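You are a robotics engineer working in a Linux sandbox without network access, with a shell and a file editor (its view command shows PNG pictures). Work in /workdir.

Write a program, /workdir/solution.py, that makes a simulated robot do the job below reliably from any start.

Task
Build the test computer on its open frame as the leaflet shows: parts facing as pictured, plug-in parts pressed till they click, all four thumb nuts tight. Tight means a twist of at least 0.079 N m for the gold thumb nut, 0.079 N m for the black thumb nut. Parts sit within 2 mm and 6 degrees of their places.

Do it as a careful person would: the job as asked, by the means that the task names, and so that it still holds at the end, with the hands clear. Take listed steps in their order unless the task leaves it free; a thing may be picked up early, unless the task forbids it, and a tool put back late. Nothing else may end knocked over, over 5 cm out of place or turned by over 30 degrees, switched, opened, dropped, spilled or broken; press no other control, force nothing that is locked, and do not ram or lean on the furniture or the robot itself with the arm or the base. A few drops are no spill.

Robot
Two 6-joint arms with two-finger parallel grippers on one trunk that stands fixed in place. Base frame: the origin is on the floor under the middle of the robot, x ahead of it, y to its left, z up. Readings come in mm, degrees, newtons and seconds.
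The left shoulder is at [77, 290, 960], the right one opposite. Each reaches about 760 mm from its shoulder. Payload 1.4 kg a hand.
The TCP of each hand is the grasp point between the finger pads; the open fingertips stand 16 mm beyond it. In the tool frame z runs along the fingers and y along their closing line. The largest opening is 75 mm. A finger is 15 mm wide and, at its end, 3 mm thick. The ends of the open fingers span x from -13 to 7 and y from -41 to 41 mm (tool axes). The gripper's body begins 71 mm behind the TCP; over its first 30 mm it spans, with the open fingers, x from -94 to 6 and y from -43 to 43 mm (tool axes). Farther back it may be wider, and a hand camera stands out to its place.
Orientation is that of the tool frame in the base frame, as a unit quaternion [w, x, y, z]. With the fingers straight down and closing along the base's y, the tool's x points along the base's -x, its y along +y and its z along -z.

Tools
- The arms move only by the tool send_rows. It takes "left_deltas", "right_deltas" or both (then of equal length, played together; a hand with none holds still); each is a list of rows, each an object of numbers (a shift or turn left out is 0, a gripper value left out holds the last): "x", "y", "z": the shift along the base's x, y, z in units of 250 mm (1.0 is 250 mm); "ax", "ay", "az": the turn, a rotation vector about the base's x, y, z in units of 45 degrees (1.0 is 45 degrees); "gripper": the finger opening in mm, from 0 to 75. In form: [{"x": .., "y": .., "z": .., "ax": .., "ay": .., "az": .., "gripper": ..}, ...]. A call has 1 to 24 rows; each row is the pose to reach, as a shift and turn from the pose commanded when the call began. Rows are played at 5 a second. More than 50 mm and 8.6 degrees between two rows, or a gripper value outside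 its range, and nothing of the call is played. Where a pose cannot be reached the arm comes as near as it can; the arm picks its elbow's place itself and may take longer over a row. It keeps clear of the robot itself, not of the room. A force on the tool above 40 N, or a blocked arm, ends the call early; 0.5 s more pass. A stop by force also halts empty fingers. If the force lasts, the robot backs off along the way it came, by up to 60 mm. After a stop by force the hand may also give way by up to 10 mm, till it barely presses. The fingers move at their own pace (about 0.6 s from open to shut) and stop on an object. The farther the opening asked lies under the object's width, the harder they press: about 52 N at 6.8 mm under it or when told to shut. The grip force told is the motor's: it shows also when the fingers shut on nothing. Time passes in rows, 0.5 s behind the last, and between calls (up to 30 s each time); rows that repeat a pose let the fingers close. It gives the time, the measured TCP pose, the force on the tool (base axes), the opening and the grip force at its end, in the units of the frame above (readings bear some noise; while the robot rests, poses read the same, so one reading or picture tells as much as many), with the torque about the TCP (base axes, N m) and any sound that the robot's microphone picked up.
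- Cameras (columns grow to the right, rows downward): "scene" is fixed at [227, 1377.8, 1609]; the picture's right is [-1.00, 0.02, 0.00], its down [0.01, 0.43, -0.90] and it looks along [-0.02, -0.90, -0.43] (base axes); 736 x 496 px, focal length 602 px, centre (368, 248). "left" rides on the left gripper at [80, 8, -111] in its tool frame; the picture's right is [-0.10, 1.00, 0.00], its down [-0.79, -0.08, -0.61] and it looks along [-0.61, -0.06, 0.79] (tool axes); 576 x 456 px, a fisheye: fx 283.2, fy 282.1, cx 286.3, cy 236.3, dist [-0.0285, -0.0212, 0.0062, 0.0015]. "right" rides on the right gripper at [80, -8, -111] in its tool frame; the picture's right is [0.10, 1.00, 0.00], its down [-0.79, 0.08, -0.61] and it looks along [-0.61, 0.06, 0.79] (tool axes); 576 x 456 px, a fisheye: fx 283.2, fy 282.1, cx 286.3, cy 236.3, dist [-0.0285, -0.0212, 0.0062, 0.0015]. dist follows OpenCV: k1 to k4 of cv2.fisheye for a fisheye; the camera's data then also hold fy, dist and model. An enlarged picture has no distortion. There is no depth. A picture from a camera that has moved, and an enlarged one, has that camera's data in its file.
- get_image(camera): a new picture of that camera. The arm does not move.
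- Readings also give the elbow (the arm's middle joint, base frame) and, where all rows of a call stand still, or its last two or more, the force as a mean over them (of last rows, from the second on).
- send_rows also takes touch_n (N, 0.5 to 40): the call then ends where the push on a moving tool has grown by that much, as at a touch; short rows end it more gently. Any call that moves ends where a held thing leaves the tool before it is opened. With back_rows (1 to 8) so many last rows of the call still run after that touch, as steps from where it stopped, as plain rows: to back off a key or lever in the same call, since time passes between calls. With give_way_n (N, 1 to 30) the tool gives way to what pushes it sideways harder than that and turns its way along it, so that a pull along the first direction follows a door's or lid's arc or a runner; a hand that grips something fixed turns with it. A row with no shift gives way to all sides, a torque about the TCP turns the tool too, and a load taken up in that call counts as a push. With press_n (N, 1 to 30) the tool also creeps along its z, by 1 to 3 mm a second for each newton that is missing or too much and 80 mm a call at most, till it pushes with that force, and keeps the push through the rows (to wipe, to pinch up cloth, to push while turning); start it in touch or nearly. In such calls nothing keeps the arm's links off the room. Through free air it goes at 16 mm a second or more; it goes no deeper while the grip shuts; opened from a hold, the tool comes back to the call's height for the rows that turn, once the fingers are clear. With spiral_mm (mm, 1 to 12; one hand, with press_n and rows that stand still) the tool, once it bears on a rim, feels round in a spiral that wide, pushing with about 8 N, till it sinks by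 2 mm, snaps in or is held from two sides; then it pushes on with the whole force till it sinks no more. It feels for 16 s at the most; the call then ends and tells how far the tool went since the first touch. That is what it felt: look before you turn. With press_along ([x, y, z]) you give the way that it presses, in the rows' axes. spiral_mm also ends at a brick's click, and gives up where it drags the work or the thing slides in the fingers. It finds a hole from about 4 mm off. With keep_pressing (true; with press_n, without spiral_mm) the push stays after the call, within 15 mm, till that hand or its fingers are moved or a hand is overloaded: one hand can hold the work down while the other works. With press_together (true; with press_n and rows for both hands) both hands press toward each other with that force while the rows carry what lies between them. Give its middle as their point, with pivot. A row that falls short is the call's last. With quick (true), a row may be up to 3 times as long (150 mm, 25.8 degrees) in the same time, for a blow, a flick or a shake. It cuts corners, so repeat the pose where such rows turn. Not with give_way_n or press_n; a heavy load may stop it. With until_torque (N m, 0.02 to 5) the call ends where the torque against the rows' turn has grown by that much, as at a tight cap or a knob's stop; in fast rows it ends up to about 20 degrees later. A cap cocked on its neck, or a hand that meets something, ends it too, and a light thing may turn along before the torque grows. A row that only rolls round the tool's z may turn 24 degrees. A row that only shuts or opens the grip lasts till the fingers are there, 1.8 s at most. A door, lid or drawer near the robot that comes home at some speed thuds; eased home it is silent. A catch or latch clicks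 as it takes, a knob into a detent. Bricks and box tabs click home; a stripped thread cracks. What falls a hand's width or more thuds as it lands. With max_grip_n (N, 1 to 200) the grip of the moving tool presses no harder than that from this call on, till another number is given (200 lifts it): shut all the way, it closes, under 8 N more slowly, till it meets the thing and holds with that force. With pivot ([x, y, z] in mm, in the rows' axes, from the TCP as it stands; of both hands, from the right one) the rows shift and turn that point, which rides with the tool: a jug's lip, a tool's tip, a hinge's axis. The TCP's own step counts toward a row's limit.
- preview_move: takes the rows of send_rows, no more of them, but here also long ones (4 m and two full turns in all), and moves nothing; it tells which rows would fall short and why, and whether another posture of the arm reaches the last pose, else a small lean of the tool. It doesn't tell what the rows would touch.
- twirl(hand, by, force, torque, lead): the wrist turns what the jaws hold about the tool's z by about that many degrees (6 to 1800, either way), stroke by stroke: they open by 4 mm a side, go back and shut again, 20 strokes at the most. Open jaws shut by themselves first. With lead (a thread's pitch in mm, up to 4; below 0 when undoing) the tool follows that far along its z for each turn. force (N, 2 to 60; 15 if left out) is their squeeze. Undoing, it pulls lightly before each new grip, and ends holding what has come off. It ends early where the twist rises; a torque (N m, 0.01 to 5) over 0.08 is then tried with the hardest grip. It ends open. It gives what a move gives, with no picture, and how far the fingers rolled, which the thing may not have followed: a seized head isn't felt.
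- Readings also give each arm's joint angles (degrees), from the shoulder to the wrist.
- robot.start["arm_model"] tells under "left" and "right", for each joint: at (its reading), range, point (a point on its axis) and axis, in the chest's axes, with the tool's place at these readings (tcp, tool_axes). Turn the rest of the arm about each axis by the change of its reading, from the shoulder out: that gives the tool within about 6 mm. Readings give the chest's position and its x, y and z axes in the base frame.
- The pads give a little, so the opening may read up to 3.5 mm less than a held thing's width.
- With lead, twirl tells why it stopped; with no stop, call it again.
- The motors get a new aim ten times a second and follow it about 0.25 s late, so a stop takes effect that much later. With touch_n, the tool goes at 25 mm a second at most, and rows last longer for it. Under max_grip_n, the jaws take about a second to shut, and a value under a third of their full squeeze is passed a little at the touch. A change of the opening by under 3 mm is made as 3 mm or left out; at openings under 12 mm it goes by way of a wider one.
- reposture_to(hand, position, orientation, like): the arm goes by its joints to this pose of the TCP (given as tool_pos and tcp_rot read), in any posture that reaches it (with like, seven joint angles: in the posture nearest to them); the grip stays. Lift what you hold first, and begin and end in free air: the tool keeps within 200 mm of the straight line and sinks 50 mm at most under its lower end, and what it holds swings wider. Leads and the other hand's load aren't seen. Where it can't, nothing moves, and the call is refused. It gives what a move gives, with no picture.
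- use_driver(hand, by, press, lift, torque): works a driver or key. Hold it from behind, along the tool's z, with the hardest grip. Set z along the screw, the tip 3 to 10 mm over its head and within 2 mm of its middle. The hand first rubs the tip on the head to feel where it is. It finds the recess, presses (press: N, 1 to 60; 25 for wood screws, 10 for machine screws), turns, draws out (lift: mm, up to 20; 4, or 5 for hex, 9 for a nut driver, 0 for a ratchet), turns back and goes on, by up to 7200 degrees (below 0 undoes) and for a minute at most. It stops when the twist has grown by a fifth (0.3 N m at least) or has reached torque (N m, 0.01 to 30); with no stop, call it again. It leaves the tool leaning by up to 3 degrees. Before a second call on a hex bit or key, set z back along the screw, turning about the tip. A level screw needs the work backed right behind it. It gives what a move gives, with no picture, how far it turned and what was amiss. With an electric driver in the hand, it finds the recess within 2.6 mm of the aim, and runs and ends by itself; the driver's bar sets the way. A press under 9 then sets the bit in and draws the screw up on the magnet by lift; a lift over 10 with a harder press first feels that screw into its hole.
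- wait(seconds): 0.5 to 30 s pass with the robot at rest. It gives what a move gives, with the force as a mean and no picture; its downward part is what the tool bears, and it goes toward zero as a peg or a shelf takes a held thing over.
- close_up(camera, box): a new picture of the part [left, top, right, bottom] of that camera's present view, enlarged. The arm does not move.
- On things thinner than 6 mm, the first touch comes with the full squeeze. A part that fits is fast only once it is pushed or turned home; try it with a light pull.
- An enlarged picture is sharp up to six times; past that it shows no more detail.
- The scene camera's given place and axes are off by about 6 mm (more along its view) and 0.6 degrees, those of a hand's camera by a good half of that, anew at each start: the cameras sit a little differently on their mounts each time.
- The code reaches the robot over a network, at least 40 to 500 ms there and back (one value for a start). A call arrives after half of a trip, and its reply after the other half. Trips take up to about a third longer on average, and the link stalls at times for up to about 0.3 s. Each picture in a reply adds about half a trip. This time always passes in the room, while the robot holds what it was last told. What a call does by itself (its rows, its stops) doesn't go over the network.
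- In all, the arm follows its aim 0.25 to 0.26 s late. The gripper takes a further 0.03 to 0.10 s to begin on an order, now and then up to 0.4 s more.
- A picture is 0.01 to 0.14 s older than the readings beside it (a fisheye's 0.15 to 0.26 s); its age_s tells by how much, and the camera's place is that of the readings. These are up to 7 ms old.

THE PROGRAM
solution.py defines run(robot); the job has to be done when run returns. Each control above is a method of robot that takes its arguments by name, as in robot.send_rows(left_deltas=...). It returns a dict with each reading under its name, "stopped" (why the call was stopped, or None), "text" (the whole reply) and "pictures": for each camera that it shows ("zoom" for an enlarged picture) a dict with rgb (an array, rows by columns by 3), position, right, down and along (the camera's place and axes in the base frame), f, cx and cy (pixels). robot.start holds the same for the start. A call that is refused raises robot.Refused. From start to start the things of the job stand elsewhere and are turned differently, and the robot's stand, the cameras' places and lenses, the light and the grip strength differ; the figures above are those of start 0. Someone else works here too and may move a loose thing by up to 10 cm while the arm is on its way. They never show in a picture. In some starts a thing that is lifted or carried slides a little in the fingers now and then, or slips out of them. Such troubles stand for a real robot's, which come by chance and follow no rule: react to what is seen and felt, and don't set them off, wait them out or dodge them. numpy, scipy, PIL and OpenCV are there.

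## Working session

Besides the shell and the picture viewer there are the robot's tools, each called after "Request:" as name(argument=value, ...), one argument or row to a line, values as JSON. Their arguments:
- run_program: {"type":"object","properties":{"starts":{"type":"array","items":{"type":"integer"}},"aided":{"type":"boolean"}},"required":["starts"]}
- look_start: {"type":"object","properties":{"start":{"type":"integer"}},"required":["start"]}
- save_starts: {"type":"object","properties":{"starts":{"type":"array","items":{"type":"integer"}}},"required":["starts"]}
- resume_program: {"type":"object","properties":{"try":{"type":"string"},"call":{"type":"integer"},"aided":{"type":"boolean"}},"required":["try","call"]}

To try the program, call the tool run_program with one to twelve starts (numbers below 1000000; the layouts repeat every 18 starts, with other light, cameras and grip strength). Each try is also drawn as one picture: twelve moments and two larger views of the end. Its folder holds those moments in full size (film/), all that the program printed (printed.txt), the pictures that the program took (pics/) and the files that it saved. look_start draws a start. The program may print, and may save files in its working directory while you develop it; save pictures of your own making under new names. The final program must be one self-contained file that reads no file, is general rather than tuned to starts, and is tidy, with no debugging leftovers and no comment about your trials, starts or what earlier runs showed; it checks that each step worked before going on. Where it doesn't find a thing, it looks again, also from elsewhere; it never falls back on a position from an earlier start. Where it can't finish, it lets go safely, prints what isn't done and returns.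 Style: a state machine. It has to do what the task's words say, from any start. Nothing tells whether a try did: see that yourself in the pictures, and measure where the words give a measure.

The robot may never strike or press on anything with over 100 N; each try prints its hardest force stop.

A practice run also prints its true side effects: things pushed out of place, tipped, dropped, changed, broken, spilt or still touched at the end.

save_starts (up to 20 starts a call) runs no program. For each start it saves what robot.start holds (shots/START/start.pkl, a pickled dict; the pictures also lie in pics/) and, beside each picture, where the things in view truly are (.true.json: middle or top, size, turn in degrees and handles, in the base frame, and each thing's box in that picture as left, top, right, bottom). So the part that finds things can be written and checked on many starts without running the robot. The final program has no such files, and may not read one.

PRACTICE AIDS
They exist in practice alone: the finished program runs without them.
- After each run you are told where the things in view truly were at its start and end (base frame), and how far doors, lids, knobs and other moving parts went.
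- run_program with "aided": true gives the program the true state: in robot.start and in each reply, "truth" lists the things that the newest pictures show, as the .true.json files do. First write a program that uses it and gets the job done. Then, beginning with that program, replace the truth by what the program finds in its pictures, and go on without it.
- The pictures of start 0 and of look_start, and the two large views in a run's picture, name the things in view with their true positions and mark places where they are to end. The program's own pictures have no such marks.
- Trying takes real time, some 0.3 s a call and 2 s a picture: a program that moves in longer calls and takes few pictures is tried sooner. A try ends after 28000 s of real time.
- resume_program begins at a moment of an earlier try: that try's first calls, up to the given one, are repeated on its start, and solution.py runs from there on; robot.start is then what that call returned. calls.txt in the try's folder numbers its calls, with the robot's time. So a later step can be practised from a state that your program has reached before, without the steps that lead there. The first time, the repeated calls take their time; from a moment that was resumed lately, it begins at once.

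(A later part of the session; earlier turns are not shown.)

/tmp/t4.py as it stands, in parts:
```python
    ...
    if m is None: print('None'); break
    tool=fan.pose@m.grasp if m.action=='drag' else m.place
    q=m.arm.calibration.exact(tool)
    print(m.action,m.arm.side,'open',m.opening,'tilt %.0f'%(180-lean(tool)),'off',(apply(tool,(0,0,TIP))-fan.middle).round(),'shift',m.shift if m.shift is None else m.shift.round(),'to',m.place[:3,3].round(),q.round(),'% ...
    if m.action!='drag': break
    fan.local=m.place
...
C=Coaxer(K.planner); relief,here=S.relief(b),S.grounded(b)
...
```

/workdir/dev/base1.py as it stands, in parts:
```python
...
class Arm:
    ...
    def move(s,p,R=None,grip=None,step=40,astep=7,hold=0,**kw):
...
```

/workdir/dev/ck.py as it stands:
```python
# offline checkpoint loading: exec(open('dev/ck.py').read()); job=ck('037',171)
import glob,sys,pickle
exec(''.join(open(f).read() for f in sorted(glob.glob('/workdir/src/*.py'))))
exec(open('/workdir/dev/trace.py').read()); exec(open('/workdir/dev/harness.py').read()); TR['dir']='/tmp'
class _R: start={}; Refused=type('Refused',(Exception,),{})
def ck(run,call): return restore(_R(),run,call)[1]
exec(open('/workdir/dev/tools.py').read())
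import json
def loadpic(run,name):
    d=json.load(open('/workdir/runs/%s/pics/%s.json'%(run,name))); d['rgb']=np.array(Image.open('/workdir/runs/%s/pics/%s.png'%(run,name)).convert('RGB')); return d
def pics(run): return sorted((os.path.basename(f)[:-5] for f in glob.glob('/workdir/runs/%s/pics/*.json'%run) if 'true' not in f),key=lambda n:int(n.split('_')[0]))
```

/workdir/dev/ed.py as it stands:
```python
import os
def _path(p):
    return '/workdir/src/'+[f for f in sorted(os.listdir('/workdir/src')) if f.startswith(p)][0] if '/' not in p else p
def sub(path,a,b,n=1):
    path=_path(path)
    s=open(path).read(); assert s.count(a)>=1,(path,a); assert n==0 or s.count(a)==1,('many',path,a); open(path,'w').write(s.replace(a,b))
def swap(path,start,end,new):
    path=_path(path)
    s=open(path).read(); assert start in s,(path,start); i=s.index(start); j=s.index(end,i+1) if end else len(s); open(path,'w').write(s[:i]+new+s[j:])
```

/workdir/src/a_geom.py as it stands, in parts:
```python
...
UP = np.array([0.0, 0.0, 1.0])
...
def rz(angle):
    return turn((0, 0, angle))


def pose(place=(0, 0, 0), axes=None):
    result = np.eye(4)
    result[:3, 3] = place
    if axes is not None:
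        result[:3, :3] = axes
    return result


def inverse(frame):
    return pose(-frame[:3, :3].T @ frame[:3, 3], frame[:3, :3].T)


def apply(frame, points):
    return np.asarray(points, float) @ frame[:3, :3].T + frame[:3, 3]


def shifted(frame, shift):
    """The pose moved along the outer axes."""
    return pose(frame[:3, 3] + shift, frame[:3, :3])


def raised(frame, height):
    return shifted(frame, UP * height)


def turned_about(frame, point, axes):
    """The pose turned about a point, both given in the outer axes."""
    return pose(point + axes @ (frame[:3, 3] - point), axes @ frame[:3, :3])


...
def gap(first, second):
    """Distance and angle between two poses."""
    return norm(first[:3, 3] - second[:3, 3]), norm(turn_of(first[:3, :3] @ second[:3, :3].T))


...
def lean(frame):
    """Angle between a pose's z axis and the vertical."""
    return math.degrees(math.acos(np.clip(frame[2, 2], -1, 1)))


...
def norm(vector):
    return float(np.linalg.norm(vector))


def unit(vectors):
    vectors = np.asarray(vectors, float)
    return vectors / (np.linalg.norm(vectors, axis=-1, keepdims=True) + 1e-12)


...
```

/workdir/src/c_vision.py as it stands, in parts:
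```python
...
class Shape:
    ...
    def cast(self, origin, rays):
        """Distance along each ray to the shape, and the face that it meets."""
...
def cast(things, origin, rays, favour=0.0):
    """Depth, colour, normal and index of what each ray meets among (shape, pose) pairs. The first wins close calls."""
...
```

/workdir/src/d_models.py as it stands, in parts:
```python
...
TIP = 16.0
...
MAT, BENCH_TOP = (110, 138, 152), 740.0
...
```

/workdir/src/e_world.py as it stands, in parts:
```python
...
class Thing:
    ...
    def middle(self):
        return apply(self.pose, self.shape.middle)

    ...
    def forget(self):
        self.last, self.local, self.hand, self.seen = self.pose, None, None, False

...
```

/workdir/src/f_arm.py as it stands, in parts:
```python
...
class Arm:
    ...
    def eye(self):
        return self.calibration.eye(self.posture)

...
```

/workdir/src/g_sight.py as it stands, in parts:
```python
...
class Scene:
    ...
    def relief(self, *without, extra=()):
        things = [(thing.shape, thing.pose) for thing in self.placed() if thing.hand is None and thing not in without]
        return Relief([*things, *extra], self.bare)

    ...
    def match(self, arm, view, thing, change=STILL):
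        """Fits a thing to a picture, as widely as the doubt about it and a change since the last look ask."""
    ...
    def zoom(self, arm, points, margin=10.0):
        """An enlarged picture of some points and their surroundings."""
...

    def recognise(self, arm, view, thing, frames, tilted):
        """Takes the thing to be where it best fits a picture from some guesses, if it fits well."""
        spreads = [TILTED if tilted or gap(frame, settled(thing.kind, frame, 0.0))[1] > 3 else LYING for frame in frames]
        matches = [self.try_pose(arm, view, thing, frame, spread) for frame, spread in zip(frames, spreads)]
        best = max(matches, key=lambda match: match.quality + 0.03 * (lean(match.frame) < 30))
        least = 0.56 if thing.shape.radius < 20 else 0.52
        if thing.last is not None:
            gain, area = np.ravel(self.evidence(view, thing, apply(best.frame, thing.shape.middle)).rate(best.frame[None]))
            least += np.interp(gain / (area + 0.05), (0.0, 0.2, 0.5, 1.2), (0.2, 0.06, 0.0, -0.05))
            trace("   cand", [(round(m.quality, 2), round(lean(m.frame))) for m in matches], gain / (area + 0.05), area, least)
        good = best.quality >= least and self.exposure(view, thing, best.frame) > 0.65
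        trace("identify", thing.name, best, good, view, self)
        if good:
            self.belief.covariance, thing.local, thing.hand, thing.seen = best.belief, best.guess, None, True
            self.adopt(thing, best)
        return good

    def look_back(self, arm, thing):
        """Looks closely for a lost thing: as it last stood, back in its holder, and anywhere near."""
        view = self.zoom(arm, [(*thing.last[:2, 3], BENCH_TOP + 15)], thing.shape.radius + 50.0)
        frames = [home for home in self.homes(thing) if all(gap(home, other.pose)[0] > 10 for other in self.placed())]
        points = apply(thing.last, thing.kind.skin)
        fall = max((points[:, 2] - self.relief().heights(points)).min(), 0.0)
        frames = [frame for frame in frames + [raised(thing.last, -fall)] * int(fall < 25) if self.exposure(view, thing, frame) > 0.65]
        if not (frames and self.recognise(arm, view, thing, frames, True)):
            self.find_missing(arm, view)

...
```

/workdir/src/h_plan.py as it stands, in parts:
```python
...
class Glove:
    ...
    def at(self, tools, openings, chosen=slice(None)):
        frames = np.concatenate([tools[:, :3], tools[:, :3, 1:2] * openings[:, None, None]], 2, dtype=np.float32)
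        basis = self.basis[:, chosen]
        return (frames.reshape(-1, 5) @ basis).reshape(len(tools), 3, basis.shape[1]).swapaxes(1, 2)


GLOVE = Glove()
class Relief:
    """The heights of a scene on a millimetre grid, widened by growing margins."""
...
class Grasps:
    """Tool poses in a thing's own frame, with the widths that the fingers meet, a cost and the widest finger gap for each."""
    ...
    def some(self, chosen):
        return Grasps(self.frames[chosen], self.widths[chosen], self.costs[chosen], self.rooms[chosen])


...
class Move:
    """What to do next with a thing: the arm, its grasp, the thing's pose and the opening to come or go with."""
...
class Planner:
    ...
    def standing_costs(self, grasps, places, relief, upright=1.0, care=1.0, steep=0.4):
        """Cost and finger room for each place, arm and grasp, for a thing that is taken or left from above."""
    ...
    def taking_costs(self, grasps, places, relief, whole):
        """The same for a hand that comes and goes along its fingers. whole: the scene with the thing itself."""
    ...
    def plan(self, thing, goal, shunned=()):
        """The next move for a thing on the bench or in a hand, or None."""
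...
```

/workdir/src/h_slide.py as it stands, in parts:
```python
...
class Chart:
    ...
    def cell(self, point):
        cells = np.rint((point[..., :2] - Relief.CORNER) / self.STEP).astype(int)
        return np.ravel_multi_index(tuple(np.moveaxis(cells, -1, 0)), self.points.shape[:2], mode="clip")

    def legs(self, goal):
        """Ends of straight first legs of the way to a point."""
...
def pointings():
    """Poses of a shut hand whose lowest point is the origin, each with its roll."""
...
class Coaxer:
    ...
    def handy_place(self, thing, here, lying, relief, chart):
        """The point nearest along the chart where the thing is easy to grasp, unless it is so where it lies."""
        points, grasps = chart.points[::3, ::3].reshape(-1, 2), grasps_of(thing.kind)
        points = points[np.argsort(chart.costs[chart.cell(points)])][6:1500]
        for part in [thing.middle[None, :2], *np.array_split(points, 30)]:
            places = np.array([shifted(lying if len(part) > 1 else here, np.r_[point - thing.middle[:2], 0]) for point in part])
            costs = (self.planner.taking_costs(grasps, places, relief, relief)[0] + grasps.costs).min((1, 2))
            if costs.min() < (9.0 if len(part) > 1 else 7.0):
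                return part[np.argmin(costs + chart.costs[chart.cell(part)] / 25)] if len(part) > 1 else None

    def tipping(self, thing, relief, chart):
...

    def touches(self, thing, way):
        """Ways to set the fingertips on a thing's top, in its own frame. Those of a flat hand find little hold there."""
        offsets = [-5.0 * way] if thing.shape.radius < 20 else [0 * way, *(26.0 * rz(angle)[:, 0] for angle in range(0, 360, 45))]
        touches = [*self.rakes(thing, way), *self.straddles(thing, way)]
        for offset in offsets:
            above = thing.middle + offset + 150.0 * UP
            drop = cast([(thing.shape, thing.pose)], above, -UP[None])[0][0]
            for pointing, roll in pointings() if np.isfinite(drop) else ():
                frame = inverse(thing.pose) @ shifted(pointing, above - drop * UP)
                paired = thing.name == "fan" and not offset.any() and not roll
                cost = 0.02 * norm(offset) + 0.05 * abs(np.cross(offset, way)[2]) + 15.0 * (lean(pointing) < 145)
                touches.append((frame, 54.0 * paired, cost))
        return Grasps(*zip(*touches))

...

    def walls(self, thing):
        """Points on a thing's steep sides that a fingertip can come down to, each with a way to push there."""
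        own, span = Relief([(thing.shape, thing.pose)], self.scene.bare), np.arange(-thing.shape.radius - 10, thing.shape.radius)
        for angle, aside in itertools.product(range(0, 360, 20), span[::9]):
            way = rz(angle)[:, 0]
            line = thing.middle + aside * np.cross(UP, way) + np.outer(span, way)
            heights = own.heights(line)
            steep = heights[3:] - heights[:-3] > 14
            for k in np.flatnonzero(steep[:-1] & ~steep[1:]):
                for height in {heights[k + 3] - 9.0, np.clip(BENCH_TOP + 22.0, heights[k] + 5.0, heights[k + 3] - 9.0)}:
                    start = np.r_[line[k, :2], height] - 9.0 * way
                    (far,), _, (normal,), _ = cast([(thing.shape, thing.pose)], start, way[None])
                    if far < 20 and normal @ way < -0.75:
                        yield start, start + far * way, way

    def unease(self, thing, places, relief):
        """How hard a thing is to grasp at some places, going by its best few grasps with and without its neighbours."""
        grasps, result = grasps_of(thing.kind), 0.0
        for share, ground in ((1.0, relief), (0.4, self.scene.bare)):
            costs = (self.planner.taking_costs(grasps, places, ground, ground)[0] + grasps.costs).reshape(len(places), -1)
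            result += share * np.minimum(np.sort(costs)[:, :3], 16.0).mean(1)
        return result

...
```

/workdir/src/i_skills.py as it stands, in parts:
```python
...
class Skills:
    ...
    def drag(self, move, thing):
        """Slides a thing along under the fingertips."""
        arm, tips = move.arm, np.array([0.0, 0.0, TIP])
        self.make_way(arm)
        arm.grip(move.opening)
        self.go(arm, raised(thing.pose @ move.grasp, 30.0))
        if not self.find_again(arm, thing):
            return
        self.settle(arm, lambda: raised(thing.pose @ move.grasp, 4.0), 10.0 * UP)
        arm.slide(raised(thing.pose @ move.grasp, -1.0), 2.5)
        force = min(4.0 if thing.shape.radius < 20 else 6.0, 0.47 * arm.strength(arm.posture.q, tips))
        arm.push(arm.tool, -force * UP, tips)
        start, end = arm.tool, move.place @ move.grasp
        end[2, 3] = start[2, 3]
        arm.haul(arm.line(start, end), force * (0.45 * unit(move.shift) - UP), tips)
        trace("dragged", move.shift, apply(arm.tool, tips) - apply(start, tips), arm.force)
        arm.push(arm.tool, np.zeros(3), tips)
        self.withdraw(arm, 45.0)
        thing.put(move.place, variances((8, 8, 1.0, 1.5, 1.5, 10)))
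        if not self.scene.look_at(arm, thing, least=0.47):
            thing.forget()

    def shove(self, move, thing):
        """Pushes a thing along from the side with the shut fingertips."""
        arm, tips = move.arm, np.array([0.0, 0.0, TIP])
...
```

```bash
cd /workdir && cat > /tmp/e3.py <<'E'
exec(open('/workdir/dev/ed.py').read())
swap('h_slide','''    def touches(self, thing, way):''','''    def walls(self, thing):''','''    def touches(self, thing, way, paired):
        """Ways to set the fingertips on a thing's top. Those of a flat hand find little hold there."""
        around = [26.0 * rz(angle)[:, 0] for angle in range(0, 360, 45) if not paired]
        for offset in [-5.0 * way] if thing.shape.radius < 20 else [0 * way, *around]:
            above = thing.middle + offset + 150.0 * UP
            drop = cast([(thing.shape, thing.pose)], above, -UP[None])[0][0]
            for pointing, roll in pointings() if np.isfinite(drop) else ():
                if not paired or thing.name == "fan" and not roll:
                    cost = 0.02 * norm(offset) + 0.05 * abs(np.cross(offset, way)[2]) + 15.0 * (lean(pointing) < 145)
                    yield shifted(pointing, above - drop * UP), 54.0 * paired, cost - paired

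    @staticmethod
    def brink(thing, own, way):
        """Where a thing's top ends, going from its middle in some direction. own: its relief."""
        line = thing.middle + np.outer(np.arange(thing.shape.radius), way)
        heights = own.heights(line)
        return np.c_[line[:, :2], heights][heights > heights.max() - 1.2][-1]

    def rakes(self, thing, own, way):
        """Ways to lay the shut fingers of a flat hand over a thing's far edge."""
        edge = self.brink(thing, own, -way)
        for pointing, _ in pointings():
            ahead = unit(pointing[:3, 2] * (1, 1, 0) + 1e-6 * way)
            if lean(pointing) < 145 and ahead @ way < -0.88:
                tool = shifted(pointing, edge + 8.0 * ahead)
                points = GLOVE.at(tool[None], np.zeros(1))[0]
                yield raised(tool, (own.heights(points) - points[:, 2]).max()), 0.0, 1.0

    def straddles(self, thing, own, way):
        """Ways for a flat hand to set the pad of its upper finger on a thing's near edge, with the lower one beside it."""
        for angle in range(0, 360, 20) if thing.shape.radius > 30 else ():
            edge = self.brink(thing, own, rz(angle)[:, 0])
            offset = (edge - thing.middle) * (1, 1, 0)
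            for pointing, roll in pointings():
                axes, ahead = pointing[:3, :3], unit(pointing[:3, 2] * (1, 1, 0) + 1e-6 * way)
                if abs(roll) == 90 and lean(pointing) < 140 and ahead @ unit(offset) < -0.6:
                    tool = pose(edge + 6.0 * ahead - axes @ (0.3, 10.0 * np.sign(axes[2, 1]), TIP), axes)
                    yield tool, 20.0, 3.0 + 0.08 * abs(np.cross(offset, way)[2]) - 0.03 * offset @ way

    def sweeps(self, thing, own, way):
        """Ways to set the shut fingertips behind a thick thing, so as to push it along."""
        edge = self.brink(thing, own, -way)
        for (pointing, _), space in itertools.product(pointings(), (8.0, 13.0)) if edge[2] > BENCH_TOP + 20 else ():
            yield shifted(pointing, edge - space * way - 11.0 * UP), 0.0, 5.0 + 0.3 * space

    def stroke(self, thing, relief, chart, goal, askew):
        """The best straight slide along the way to a goal, which with two fingertips also turns the thing."""
        whole, own, moves = self.scene.relief(), Relief([(thing.shape, thing.pose)]), []
        for end in chart.legs(goal):
            shift = np.r_[end - thing.middle[:2], 0.0]
            way, angle = unit(shift), np.clip(askew, -15 - 0.5 * norm(shift), 15 + 0.5 * norm(shift))
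            single = [*self.touches(thing, way, False), *self.rakes(thing, own, way), *self.straddles(thing, own, way)]
            for action, angle, holds in (("drag", angle, list(self.touches(thing, way, True))), ("drag", 0.0, single),
                                         ("shove", 0.0, list(self.sweeps(thing, own, way)))):
                if holds:
                    places = np.array([shifted(turned_about(thing.pose, thing.middle, rz(share * angle)), share * shift)
                                       for share in (0.25, 0.5, 0.75, 1.0)])
                    cost, arm, frame, opening = self.best_hold(thing, Grasps(*zip(*holds)), places, whole, relief)
                    cost -= 12.0 * math.log(norm(shift) + 5) + 0.2 * abs(angle)
                    moves.append(Move(action, arm, frame, 0.0, places[-1], opening, cost, shift + 5.0 * way * (action == "shove")))
        return min((move for move in moves if np.isfinite(move.cost)), key=lambda move: move.cost, default=None)

    def best_hold(self, thing, holds, places, whole, relief):
        """Cost, arm, pose on the thing and opening of the best of some hand poses with which to slide it through some places."""
        holds.frames = inverse(thing.pose) @ holds.frames
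        costs = self.planner.standing_costs(holds, raised(thing.pose, 3.5)[None], whole)[0][0] + holds.costs
        chosen = np.isfinite(costs).any(0)
        costs[:, chosen] += self.planner.standing_costs(holds.some(chosen), places, relief)[0].max(0)
        side, k = np.unravel_index(costs.argmin(), costs.shape)
        return costs.min(), self.arms[side], holds.frames[k], holds.widths[k]

''')
sub('h_slide','''        for part in [thing.middle[None, :2], *np.array_split(points, 30)]:
            places = np.array([shifted(lying if len(part) > 1 else here, np.r_[point - thing.middle[:2], 0]) for point in part])
            costs = (self.planner.taking_costs(grasps, places, relief, relief)[0] + grasps.costs).min((1, 2))
            if costs.min() < (9.0 if len(part) > 1 else 7.0):
                return part[np.argmin(costs + chart.costs[chart.cell(part)] / 25)] if len(part) > 1 else None
''','''        for part in np.array_split(points, 30) if self.unease(thing, here[None], relief)[0] > 9.5 else ():
            places = np.array([shifted(lying, np.r_[point - thing.middle[:2], 0]) for point in part])
            costs = (self.planner.taking_costs(grasps, places, relief, relief)[0] + grasps.costs).min((1, 2))
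            if costs.min() < 9.0:
                return part[np.argmin(costs + chart.costs[chart.cell(part)] / 25)]
''')
# orientation of small things
sub('g_','''    def recognise(self, arm, view, thing, frames, tilted):''','''    def recognise(self, arm, view, thing, frames, tilted, rival=0.0):''')
sub('g_','''match.quality + 0.03 * (lean(match.frame) < 30))''','''match.quality + np.interp(lean(match.frame), (20, 40, 140, 160), (0.03, 0, 0, -0.05)))''')
sub('g_','''good = best.quality >= least and self.exposure''','''good = best.quality >= max(least, rival) and self.exposure''')
sub('g_','''    def look_back(self, arm, thing):''','''    def reconsider(self, arm, thing):
        """Takes a small thing to lie on another side if that fits a picture clearly better. Gives whether it does."""
        view, mark, frame = self.zoom(arm, apply(thing.pose, thing.shape.corners)), thing.kind.marks[0], thing.local
        quality = self.match(arm, view, thing).quality
        guesses = self.guesses(view, thing, mark, unit(apply(frame, mark.at) - view.eye[:3, 3])) if quality < 0.62 else []
        frames = [guess for _, guess in guesses if guess[:3, 2] @ frame[:3, 2] < 0.8]
        if frames and self.recognise(arm, view, thing, frames, False, quality + 0.07):
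            return True
        thing.local = frame
        return False

    def look_back(self, arm, thing):''')
sub('i_','''            thing.forget()
        return thing.local is not None and gap(before, thing.pose)[0] < 15
''','''            thing.forget()
            return False
        return gap(before, thing.pose)[0] < 15 and not (thing.shape.radius < 20 and self.scene.reconsider(arm, thing))
''')
E
python3 /tmp/e3.py; cat >> /tmp/t4.py <<'E'
print(C.plan(b).__dict__)
E
sed -i "s/if m.action=='drag' else m.place/if m.action!='tip_up' else m.place/; s/if m.action!='drag': break/if m.action=='tip_up': break/" /tmp/t4.py; OMP_NUM_THREADS=1 python3 /tmp/t4.py; ls runs/052_start51/pics/*.png | sed 's/.*\///' | sort -n | awk '$1+0>1020 && $1+0<1095' | tr '\n' ' '
```

```text
drag right open 20.0 tilt 45 off [-32. -26.   5.] shift [-21. -38.   0.] to [ 765. -220.  750.] [ 11.  84.  32.  24.  88. -93.] 3.1s
drag right open 20.0 tilt 45 off [-32. -26.   5.] shift [-15. -30.   0.] to [ 750. -250.  750.] [ 11.  76.  48.  17.  98. -83.] 2.0s
drag right open 0.0 tilt 45 off [-16.  19.  15.] shift [-20. -50.   0.] to [ 730. -300.  750.] [ 12.  77.  45.  19.  99. -82.] 1.9s
shove right open 0.0 tilt 45 off [ 2. 63.  4.] shift [  0. -35.   0.] to [ 730. -330.  750.] [  8.  73.  56.  12.  86. -95.] 1.8s
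drag right open 20.0 tilt 45 off [-23. -40.   5.] shift [-15. -45.   0.] to [ 715. -375.  750.] [-14.  77.  45.  22.  71.  68.] 2.0s
drag right open 20.0 tilt 45 off [-32. -27.   5.] shift [-30. -30.   0.] to [ 685. -405.  750.] [-18.  72.  55.  18.  68.  65.] 1.9s
drag right open 0.0 tilt 30 off [-24.  -1.  14.] shift [-45. -15.   0.] to [ 640. -420.  750.] [-13.  64.  62.  30.  92.  91.] 2.2s
drag right open 54.0 tilt 30 off [ 6.  0. 16.] shift [-125.    0.    0.] to [ 515. -420.  750.] [-12.  72.  38.  45.  85. -11.] 2.0s
drag right open 54.0 tilt 0 off [ 0.  0. 13.] shift [-65.   5.   0.] to [ 450. -415.  750.] [ -9.  59.  64.  63.  91. -84.] 3.0s
tip_up right open 0.0 tilt 180 off [-2. 56. 10.] shift None to [ 448. -359.  744.] [ -14.  139.    5. -139.   91.  104.] 0.4s
button
[ 682.51 -108.74  749.73] 179.31208420305256 [-0.01  0.   -1.  ]
goal [ 660 -105]
6.830133430243484 1
6.830133430243484 1
[array([ 670, -105]), array([ 665, -105]), array([ 660, -105])] <__main__.Move object at 0x7f1c8f88f2f0>
{'action': 'drag', 'arm': <__main__.Arm object at 0x7f1c8f8b02d0>, 'grasp': array([[ 0.23,  0.68,  0.69,  4.87],
       [-0.88, -0.16,  0.45, 10.54],
       [ 0.42, -0.71,  0.56, -8.65],
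       [ 0.  ,  0.  ,  0.  ,  1.  ]]), 'width': 0.0, 'place': array([[   0.84,    0.54,   -0.01,  660.12],
       [   0.54,   -0.84,    0.  , -105.03],
       [  -0.01,   -0.01,   -1.  ,  760.28],
       [   0.  ,    0.  ,    0.  ,    1.  ]]), 'opening': np.float64(0.0), 'cost': np.float64(-30.226916048668095), 'shift': array([-22.51,   3.74,   0.  ])}
1031_right.png 1032_zoom.png 1033_zoom.png 1034_zoom.png 1036_right.png 1037_zoom.png 1040_right.png 1041_zoom.png 1044_left.png 1045_zoom.png 1049_zoom.png 1057_right.png 1058_zoom.png 1059_zoom.png 1062_zoom.png 1070_right.png 1071_zoom.png 1072_zoom.png 1075_zoom.png 1083_right.png 1084_zoom.png 1085_zoom.png 1086_zoom.png 1089_zoom.png 
```

```bash
cd /workdir && ls && wc -l src/*.py
```

```text
dev
dump.py
lib.py
m.py
mk.py
old
p.sh
pics
runs
shots
sims.sh
solution.py
src
start0
tab.py
   149 src/a_geom.py
    84 src/b_kin.py
   544 src/c_vision.py
   212 src/d_models.py
   114 src/d_parts.py
   184 src/e_world.py
   247 src/f_arm.py
   419 src/g_sight.py
   546 src/h_plan.py
   253 src/h_slide.py
   749 src/i_skills.py
   245 src/j_job.py
  3746 total
```

```bash
cd /workdir
mkdir -p old/ctx21 && cp src/*.py old/ctx21/ && cat sims.sh && cat dev/go.py && cat src/j_job.py
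```

```text
#!/bin/bash
# shows only the unusual lines of the plan tests
for s in $@; do python3 - $s <<'PY'
import sys,re
L=open('/tmp/sim%s.txt'%sys.argv[1]).read().split('\n'); print(L[0])
out=[]
for l in L[1:]:
    m=re.match(r'\s*([a-z ]+)\((\d+)\)',l)
    if l.strip() and (not m or int(m.group(2))>=8 or 'NOPROD' in l or m.group(1) in('cooler','fan')): out.append(l.strip())
print('   '+'\n   '.join(out).replace('\n   drag',' | drag'))
PY
done
OPT={}
import re
def start_number():
    m=re.search(r'start(\d+)',os.getcwd()); print('cwd',os.getcwd()); return int(m.group(1)) if m else -1
DROPS={}; RNG=np.random.default_rng(5); JOB=[None]
_carry=Skills.carry_to
def _carry_to(K,arm,thing,seat):
    if thing.name not in DROPS: return _carry(K,arm,thing,seat)
    if DROPS[thing.name]>0:
        DROPS[thing.name]-=1; K.make_way(arm)
        q=within_range(arm.calibration.exact(K.place(seat)@pose((0,0,seat.rim+16))@inverse(thing.local)))
        rows=arm.timed(arm.commands(K.planner.way(arm,q)),30.); k=RNG.integers(1,max(2,int(.6*len(rows))))
        arm.play(rows[:k]); p=thing.middle
        arm.play(rows[k:k+2]+rows[k+1:k+2],min(75.,arm.opening+14)); arm.goal=arm.posture.q.copy()
        raise Trouble('DROP %s at %s'%(thing.name,p.round()))
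    if not OPT.get('only') or thing.name=='mainboard': return _carry(K,arm,thing,seat)
    job=JOB[0]; print('RECOVERED',thing.name); job.steps[:]=[s for s in job.steps if s.name!=thing.name]
    job.troubles,job.searches,job.coaxings,job.shunned=-1,0,0,[]
    K.lay_down(arm); raise Trouble('next')
Skills.carry_to=_carry_to
ALL={'mainboard':1,'gold nut':2,'processor':2,'contact frame':2,'heat sink':2,'black nut':1,'power module':1,'memory':2,'cooler':1,'fan':1,'button':1,'drive':2,'card':2}
def run(robot):
    start_number()
    if 'at' in OPT:
        robot,job=restore(robot,*(which(robot,OPT['at']) if isinstance(OPT['at'],list) else OPT['at'])); fresh(job)
        if 'state' in OPT: job.state=OPT['state']
        if 'prep' in OPT: OPT['prep'](job)
    else:
        robot=Proxy(robot); job=Job(robot)
    JOB[0]=job
    if 'per' in OPT:
        job.advance(); OPT.update(OPT['per'](job.scene.bench.pose[:2,3],job.scene.computer))
    DROPS.update(OPT.get('drops',{}))
    drive(robot,job,until=OPT.get('until'),stop_on_trouble=OPT.get('stop',False),skip=OPT.get('skip',()),patience=OPT.get('patience',99),cap=OPT.get('cap',5400))


# ------------------------------------------------------------------- the job

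class Job:
    """The build as a state machine. Each state is a method that gives the name of the next one."""

    PATIENCE, PRESSES = 12, 6

    def __init__(self, robot):
        self.robot, self.scene = robot, Scene(robot)
        self.skills = Skills(self.scene)
        self.planner, self.arms = self.skills.planner, self.scene.arms
        self.steps = seats(self.scene.computer)
        self.goal = self.thing = self.move = self.hand = self.berth = self.failed = None
        self.pulls, self.lookouts, self.coaxings, self.start_afresh = 8, -1, 0, False
        self.state, self.troubles, self.searches, self.shunned, self.set_aside = "survey", 0, 0, [], []

    def advance(self):
        try:
            self.state = getattr(self, self.state)()
        except (Trouble, self.robot.Refused) as trouble:
            print(f"Trouble in '{self.state}': {trouble}")
            self.troubles, self.failed = self.troubles + 1, self.state
            self.state = "recover" if self.troubles < self.PATIENCE else "finish"

    def survey(self):
        for arm in self.arms:
            self.skills.park(arm)
        for arm, outlook in itertools.product(self.arms, OUTLOOKS):
            self.skills.look_from(arm, outlook, first=True)
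        return "choose"

    def choose(self):
        """Takes up the next step of the leaflet, once the frame stands within easy reach."""
        if not self.steps:
            return "finish"
        self.goal = self.steps[0]
        if self.scene.computer.local is None or (self.searches < 3 and self.strays()):
            return "search"
        if self.lookouts < 2 * len(NOOKS) - 1 and len(self.scene.placed()) < len(self.scene.things):
            return "search"
        if any(arm.load and (self.start_afresh or not self.pulls and arm.load.name != self.goal.name) for arm in self.arms):
            self.goal = Aside(None)
            return self.decide([])
        self.start_afresh = False
        if self.pulls:
            return "arrange"
        things = [thing for thing in self.scene.named(self.goal.name) if thing.local is not None]
        for thing in things:
            if thing.hand is None and gap(thing.pose, self.skills.place(self.goal))[0] < 9 + self.goal.rim * self.goal.plugged:
                self.thing = thing
                if self.goal.screwed or self.goal.fast:
                    return "accept" if self.goal.fast else "tighten"
                self.goal.align(thing)
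                across, heights = self.skills.miss(thing, self.goal)
                if self.goal.plugged and self.goal.holds(norm(across), *heights) and self.goal.presses < self.PRESSES:
                    return "press"
        return self.decide(things) if things else "search"

    def strays(self):
        """The things that have gone missing since they were seen."""
        return [thing for thing in self.scene.things if thing.local is None and thing.last is not None]

    def decide(self, things):
        """Plans for the one of some things that is easiest to bring to the goal."""
        held = [arm.load for arm in self.arms if arm.load is not None]
        moves = [(self.planner.plan(thing, self.goal, self.shunned), thing) for thing in held or things]
        self.move, self.thing = min(moves, key=lambda entry: entry[0].cost if entry[0] else np.inf)
        trace("choose", self.thing.name, *((self.move.action, self.move.arm.side, self.move.cost, self.move.opening, (self.move.place @ self.move.grasp)[:3, 2], self.move.place[:3, 3]) if self.move else ()))
        return self.move.action if self.move else "shed" if held else "coax"

    def arrange(self):
        """Clears the way for the frame and plans the next pull at it."""
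        computer = self.scene.computer
        self.berth = self.planner.berth() if self.berth is None else self.berth
        lane = self.planner.lane(self.berth, 22.0)
        things = [thing for thing in self.scene.placed() if thing is not computer and self.scene.is_loose(thing)
                  and lane.distance(apply(thing.pose, thing.shape.corners)).min() <= (-22.0 if thing.shape.radius > 40 else 0.0)]
        if self.planner.remoteness(computer.pose, self.berth) > (25.0 if self.berth[0, 3] < 460 else 12.0) or any(arm.load for arm in self.arms):
            if things and self.troubles < 3 or any(arm.load for arm in self.arms):
                self.goal = Aside(Relief([(lane, pose()), *self.planner.reserved()]))
                return self.decide(things)
            self.move = self.planner.pull(self.berth)
            trace("pull", gap(computer.pose, self.berth), *((self.move.arm.side, self.move.shift, self.move.grasp[:3, 3]) if self.move else ()))
            if self.move is not None:
                self.pulls -= 1
                return "draw"
        self.pulls = 0
        return "choose"

    def draw(self):
        self.skills.draw(self.move)
        return "choose"

    def search(self):
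        """Looks round for what is missing: first where a thing was last, then from another place each time."""
        self.searches += 1
        if self.searches > 44:
            raise Trouble(f"no {self.goal.name} is to be seen")
        if self.strays() and self.searches % 12 in (1, 2):
            self.skills.look_over(self.strays()[0], (0, 50, -50)[self.searches % 3])
        else:
            self.lookouts += 1
            rounds, k = divmod(self.lookouts // 2, len(NOOKS + OUTLOOKS))
            (x, y, z), yaw, pitch = (NOOKS + OUTLOOKS)[k]
            self.skills.look_from(self.arms[self.lookouts % 2], ((x, y - 25 * (rounds % 3), z), yaw + 15 * (rounds % 3), pitch))
        return "choose"

    def coax(self):
        """Plans for a thing that no grasp fits."""
        self.coaxings += 1
        self.move = Coaxer(self.planner).plan(self.thing) if self.thing.hand is None and self.coaxings < 25 else None
        if self.move is None:
            return "make_room"
        trace("coax", self.thing.name, self.move.action, self.move.arm.side, self.move.cost, self.move.opening, self.move.shift, self.move.place[:3, 3])
        return self.move.action

    def make_room(self):
        """Sets aside the nearest part that hems a thing in."""
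        def apart(other):
            return other.shape.distance(apply(inverse(other.pose) @ self.thing.pose, self.thing.shape.corners)).min()

        others = [other for other in self.scene.placed() if other not in (self.thing, self.scene.computer, *self.set_aside)]
        for other in sorted(others, key=apart) if self.thing.hand is None else ():
            self.move = self.planner.plan(other, Aside(None), self.shunned) if apart(other) < 45 else None
            if self.move is not None:
                self.thing = other
                self.set_aside.append(other)
                return "pick"
        raise Trouble(f"the {self.thing.name} cannot be got hold of")

    def drag(self):
        self.skills.drag(self.move, self.thing)
        return "choose"

    def shove(self):
        self.skills.shove(self.move, self.thing)
        return "choose"

    def tip_up(self):
        self.skills.tip_up(self.move, self.thing)
        return "choose"

    def pick(self):
        self.skills.pick(self.move, self.thing)
        return "choose"

    def put_down(self):
        self.skills.put_down(self.move)
        return "choose"

    def shed(self):
        self.skills.shed(next(arm for arm in self.arms if arm.load))
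        return "choose"

    def hand_over(self):
        self.skills.hand_over(self.move, self.thing)
        return "choose"

    def deliver(self):
        if isinstance(self.goal, Aside):
            return "put_down"
        self.goal.local, self.hand = inverse(self.scene.computer.pose) @ self.move.place, self.move.arm
        if self.goal.screwed:
            self.skills.fasten(self.move, self.goal)
            return "tighten"
        self.goal.presses = 0
        self.skills.fit(self.move, self.goal)
        return "check"

    def tighten(self):
        self.hand = self.skills.tighten(self.thing, self.goal)
        return "check"

    def check(self):
        """A part is done when it is seen in its place and, if it is to, has clicked or got tight."""
        seat = self.goal
        across, low, high = self.skills.inspect(self.hand, self.thing, seat)
        if seat.plugged and not seat.fast and seat.holds(across, low, high) and seat.presses < self.PRESSES:
            weak = seat.forces and seat.hardest < max(seat.forces)
            return "refit" if weak and low > 4.0 and not seat.presses else "press"
        if not seat.fast and (across > 2.0 or high > 2.0 or low + high > seat.rim):
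            if across == np.inf:
                self.thing.forget()
            raise Trouble(f"the {self.thing.name} does not sit right")
        if seat.plugged and not seat.fast:
            print(f"Not sure: the {seat.name} is down in its socket, but no click was heard")
        return "accept"

    def accept(self):
        self.skills.join(self.thing, self.steps.pop(0))
        self.troubles, self.searches, self.coaxings, self.shunned, self.set_aside = 0, 0, 0, [], []
        return "choose"

    def refit(self):
        self.goal.presses += 1
        self.move = self.planner.plan(self.thing, self.goal)
        if self.move is not None:
            self.hand = self.move.arm
            self.skills.refit(self.move, self.thing, self.goal)
        return "check" if self.thing.local is not None else "choose"

    def press(self):
        try:
            self.hand = self.skills.press(self.thing, self.goal)
        finally:
            self.goal.presses += 1
        return "check"

    def recover(self):
        """Gets the hands clear and has the next try go another way."""
        if self.move is not None and self.failed in ("pick", "hand_over", "draw"):
            self.shunned.append((self.move.arm, self.move.grasp))
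        for arm in self.arms:
            self.skills.get_clear(arm)
        self.start_afresh = self.troubles % 2 == 0
        if any(arm.load and not self.scene.look_at(arm, arm.load, SLIDING, SLIPPED, 0.33 + 0.12 * self.start_afresh) for arm in self.arms):
            return "shed"
        lying = self.thing is not None and self.thing.local is not None and self.thing.hand is None
        return "review" if lying and self.failed in ("pick", "drag", "shove", "tip_up") else "choose"

    def review(self):
        """Looks what a mishap has done to a thing and its neighbours."""
        self.scene.distrust(self.thing.middle)
        self.skills.look_over(self.thing, (0, 40, -40)[self.troubles % 3])
        return "choose"

    def finish(self):
        """Leaves the hands empty and clear of everything."""
        for arm in sorted(self.arms, key=lambda arm: arm.load is None):
            with contextlib.suppress(Trouble, self.robot.Refused):
                if self.steps:
                    self.skills.get_clear(arm)
                if arm.load is not None:
                    self.skills.lay_down(arm)
                self.skills.park(arm)
        for step in self.steps:
            print(f"Not done: the {step.name}")


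def run(robot):
    job = Job(robot)
    while job.state is not None:
        job.advance()
```

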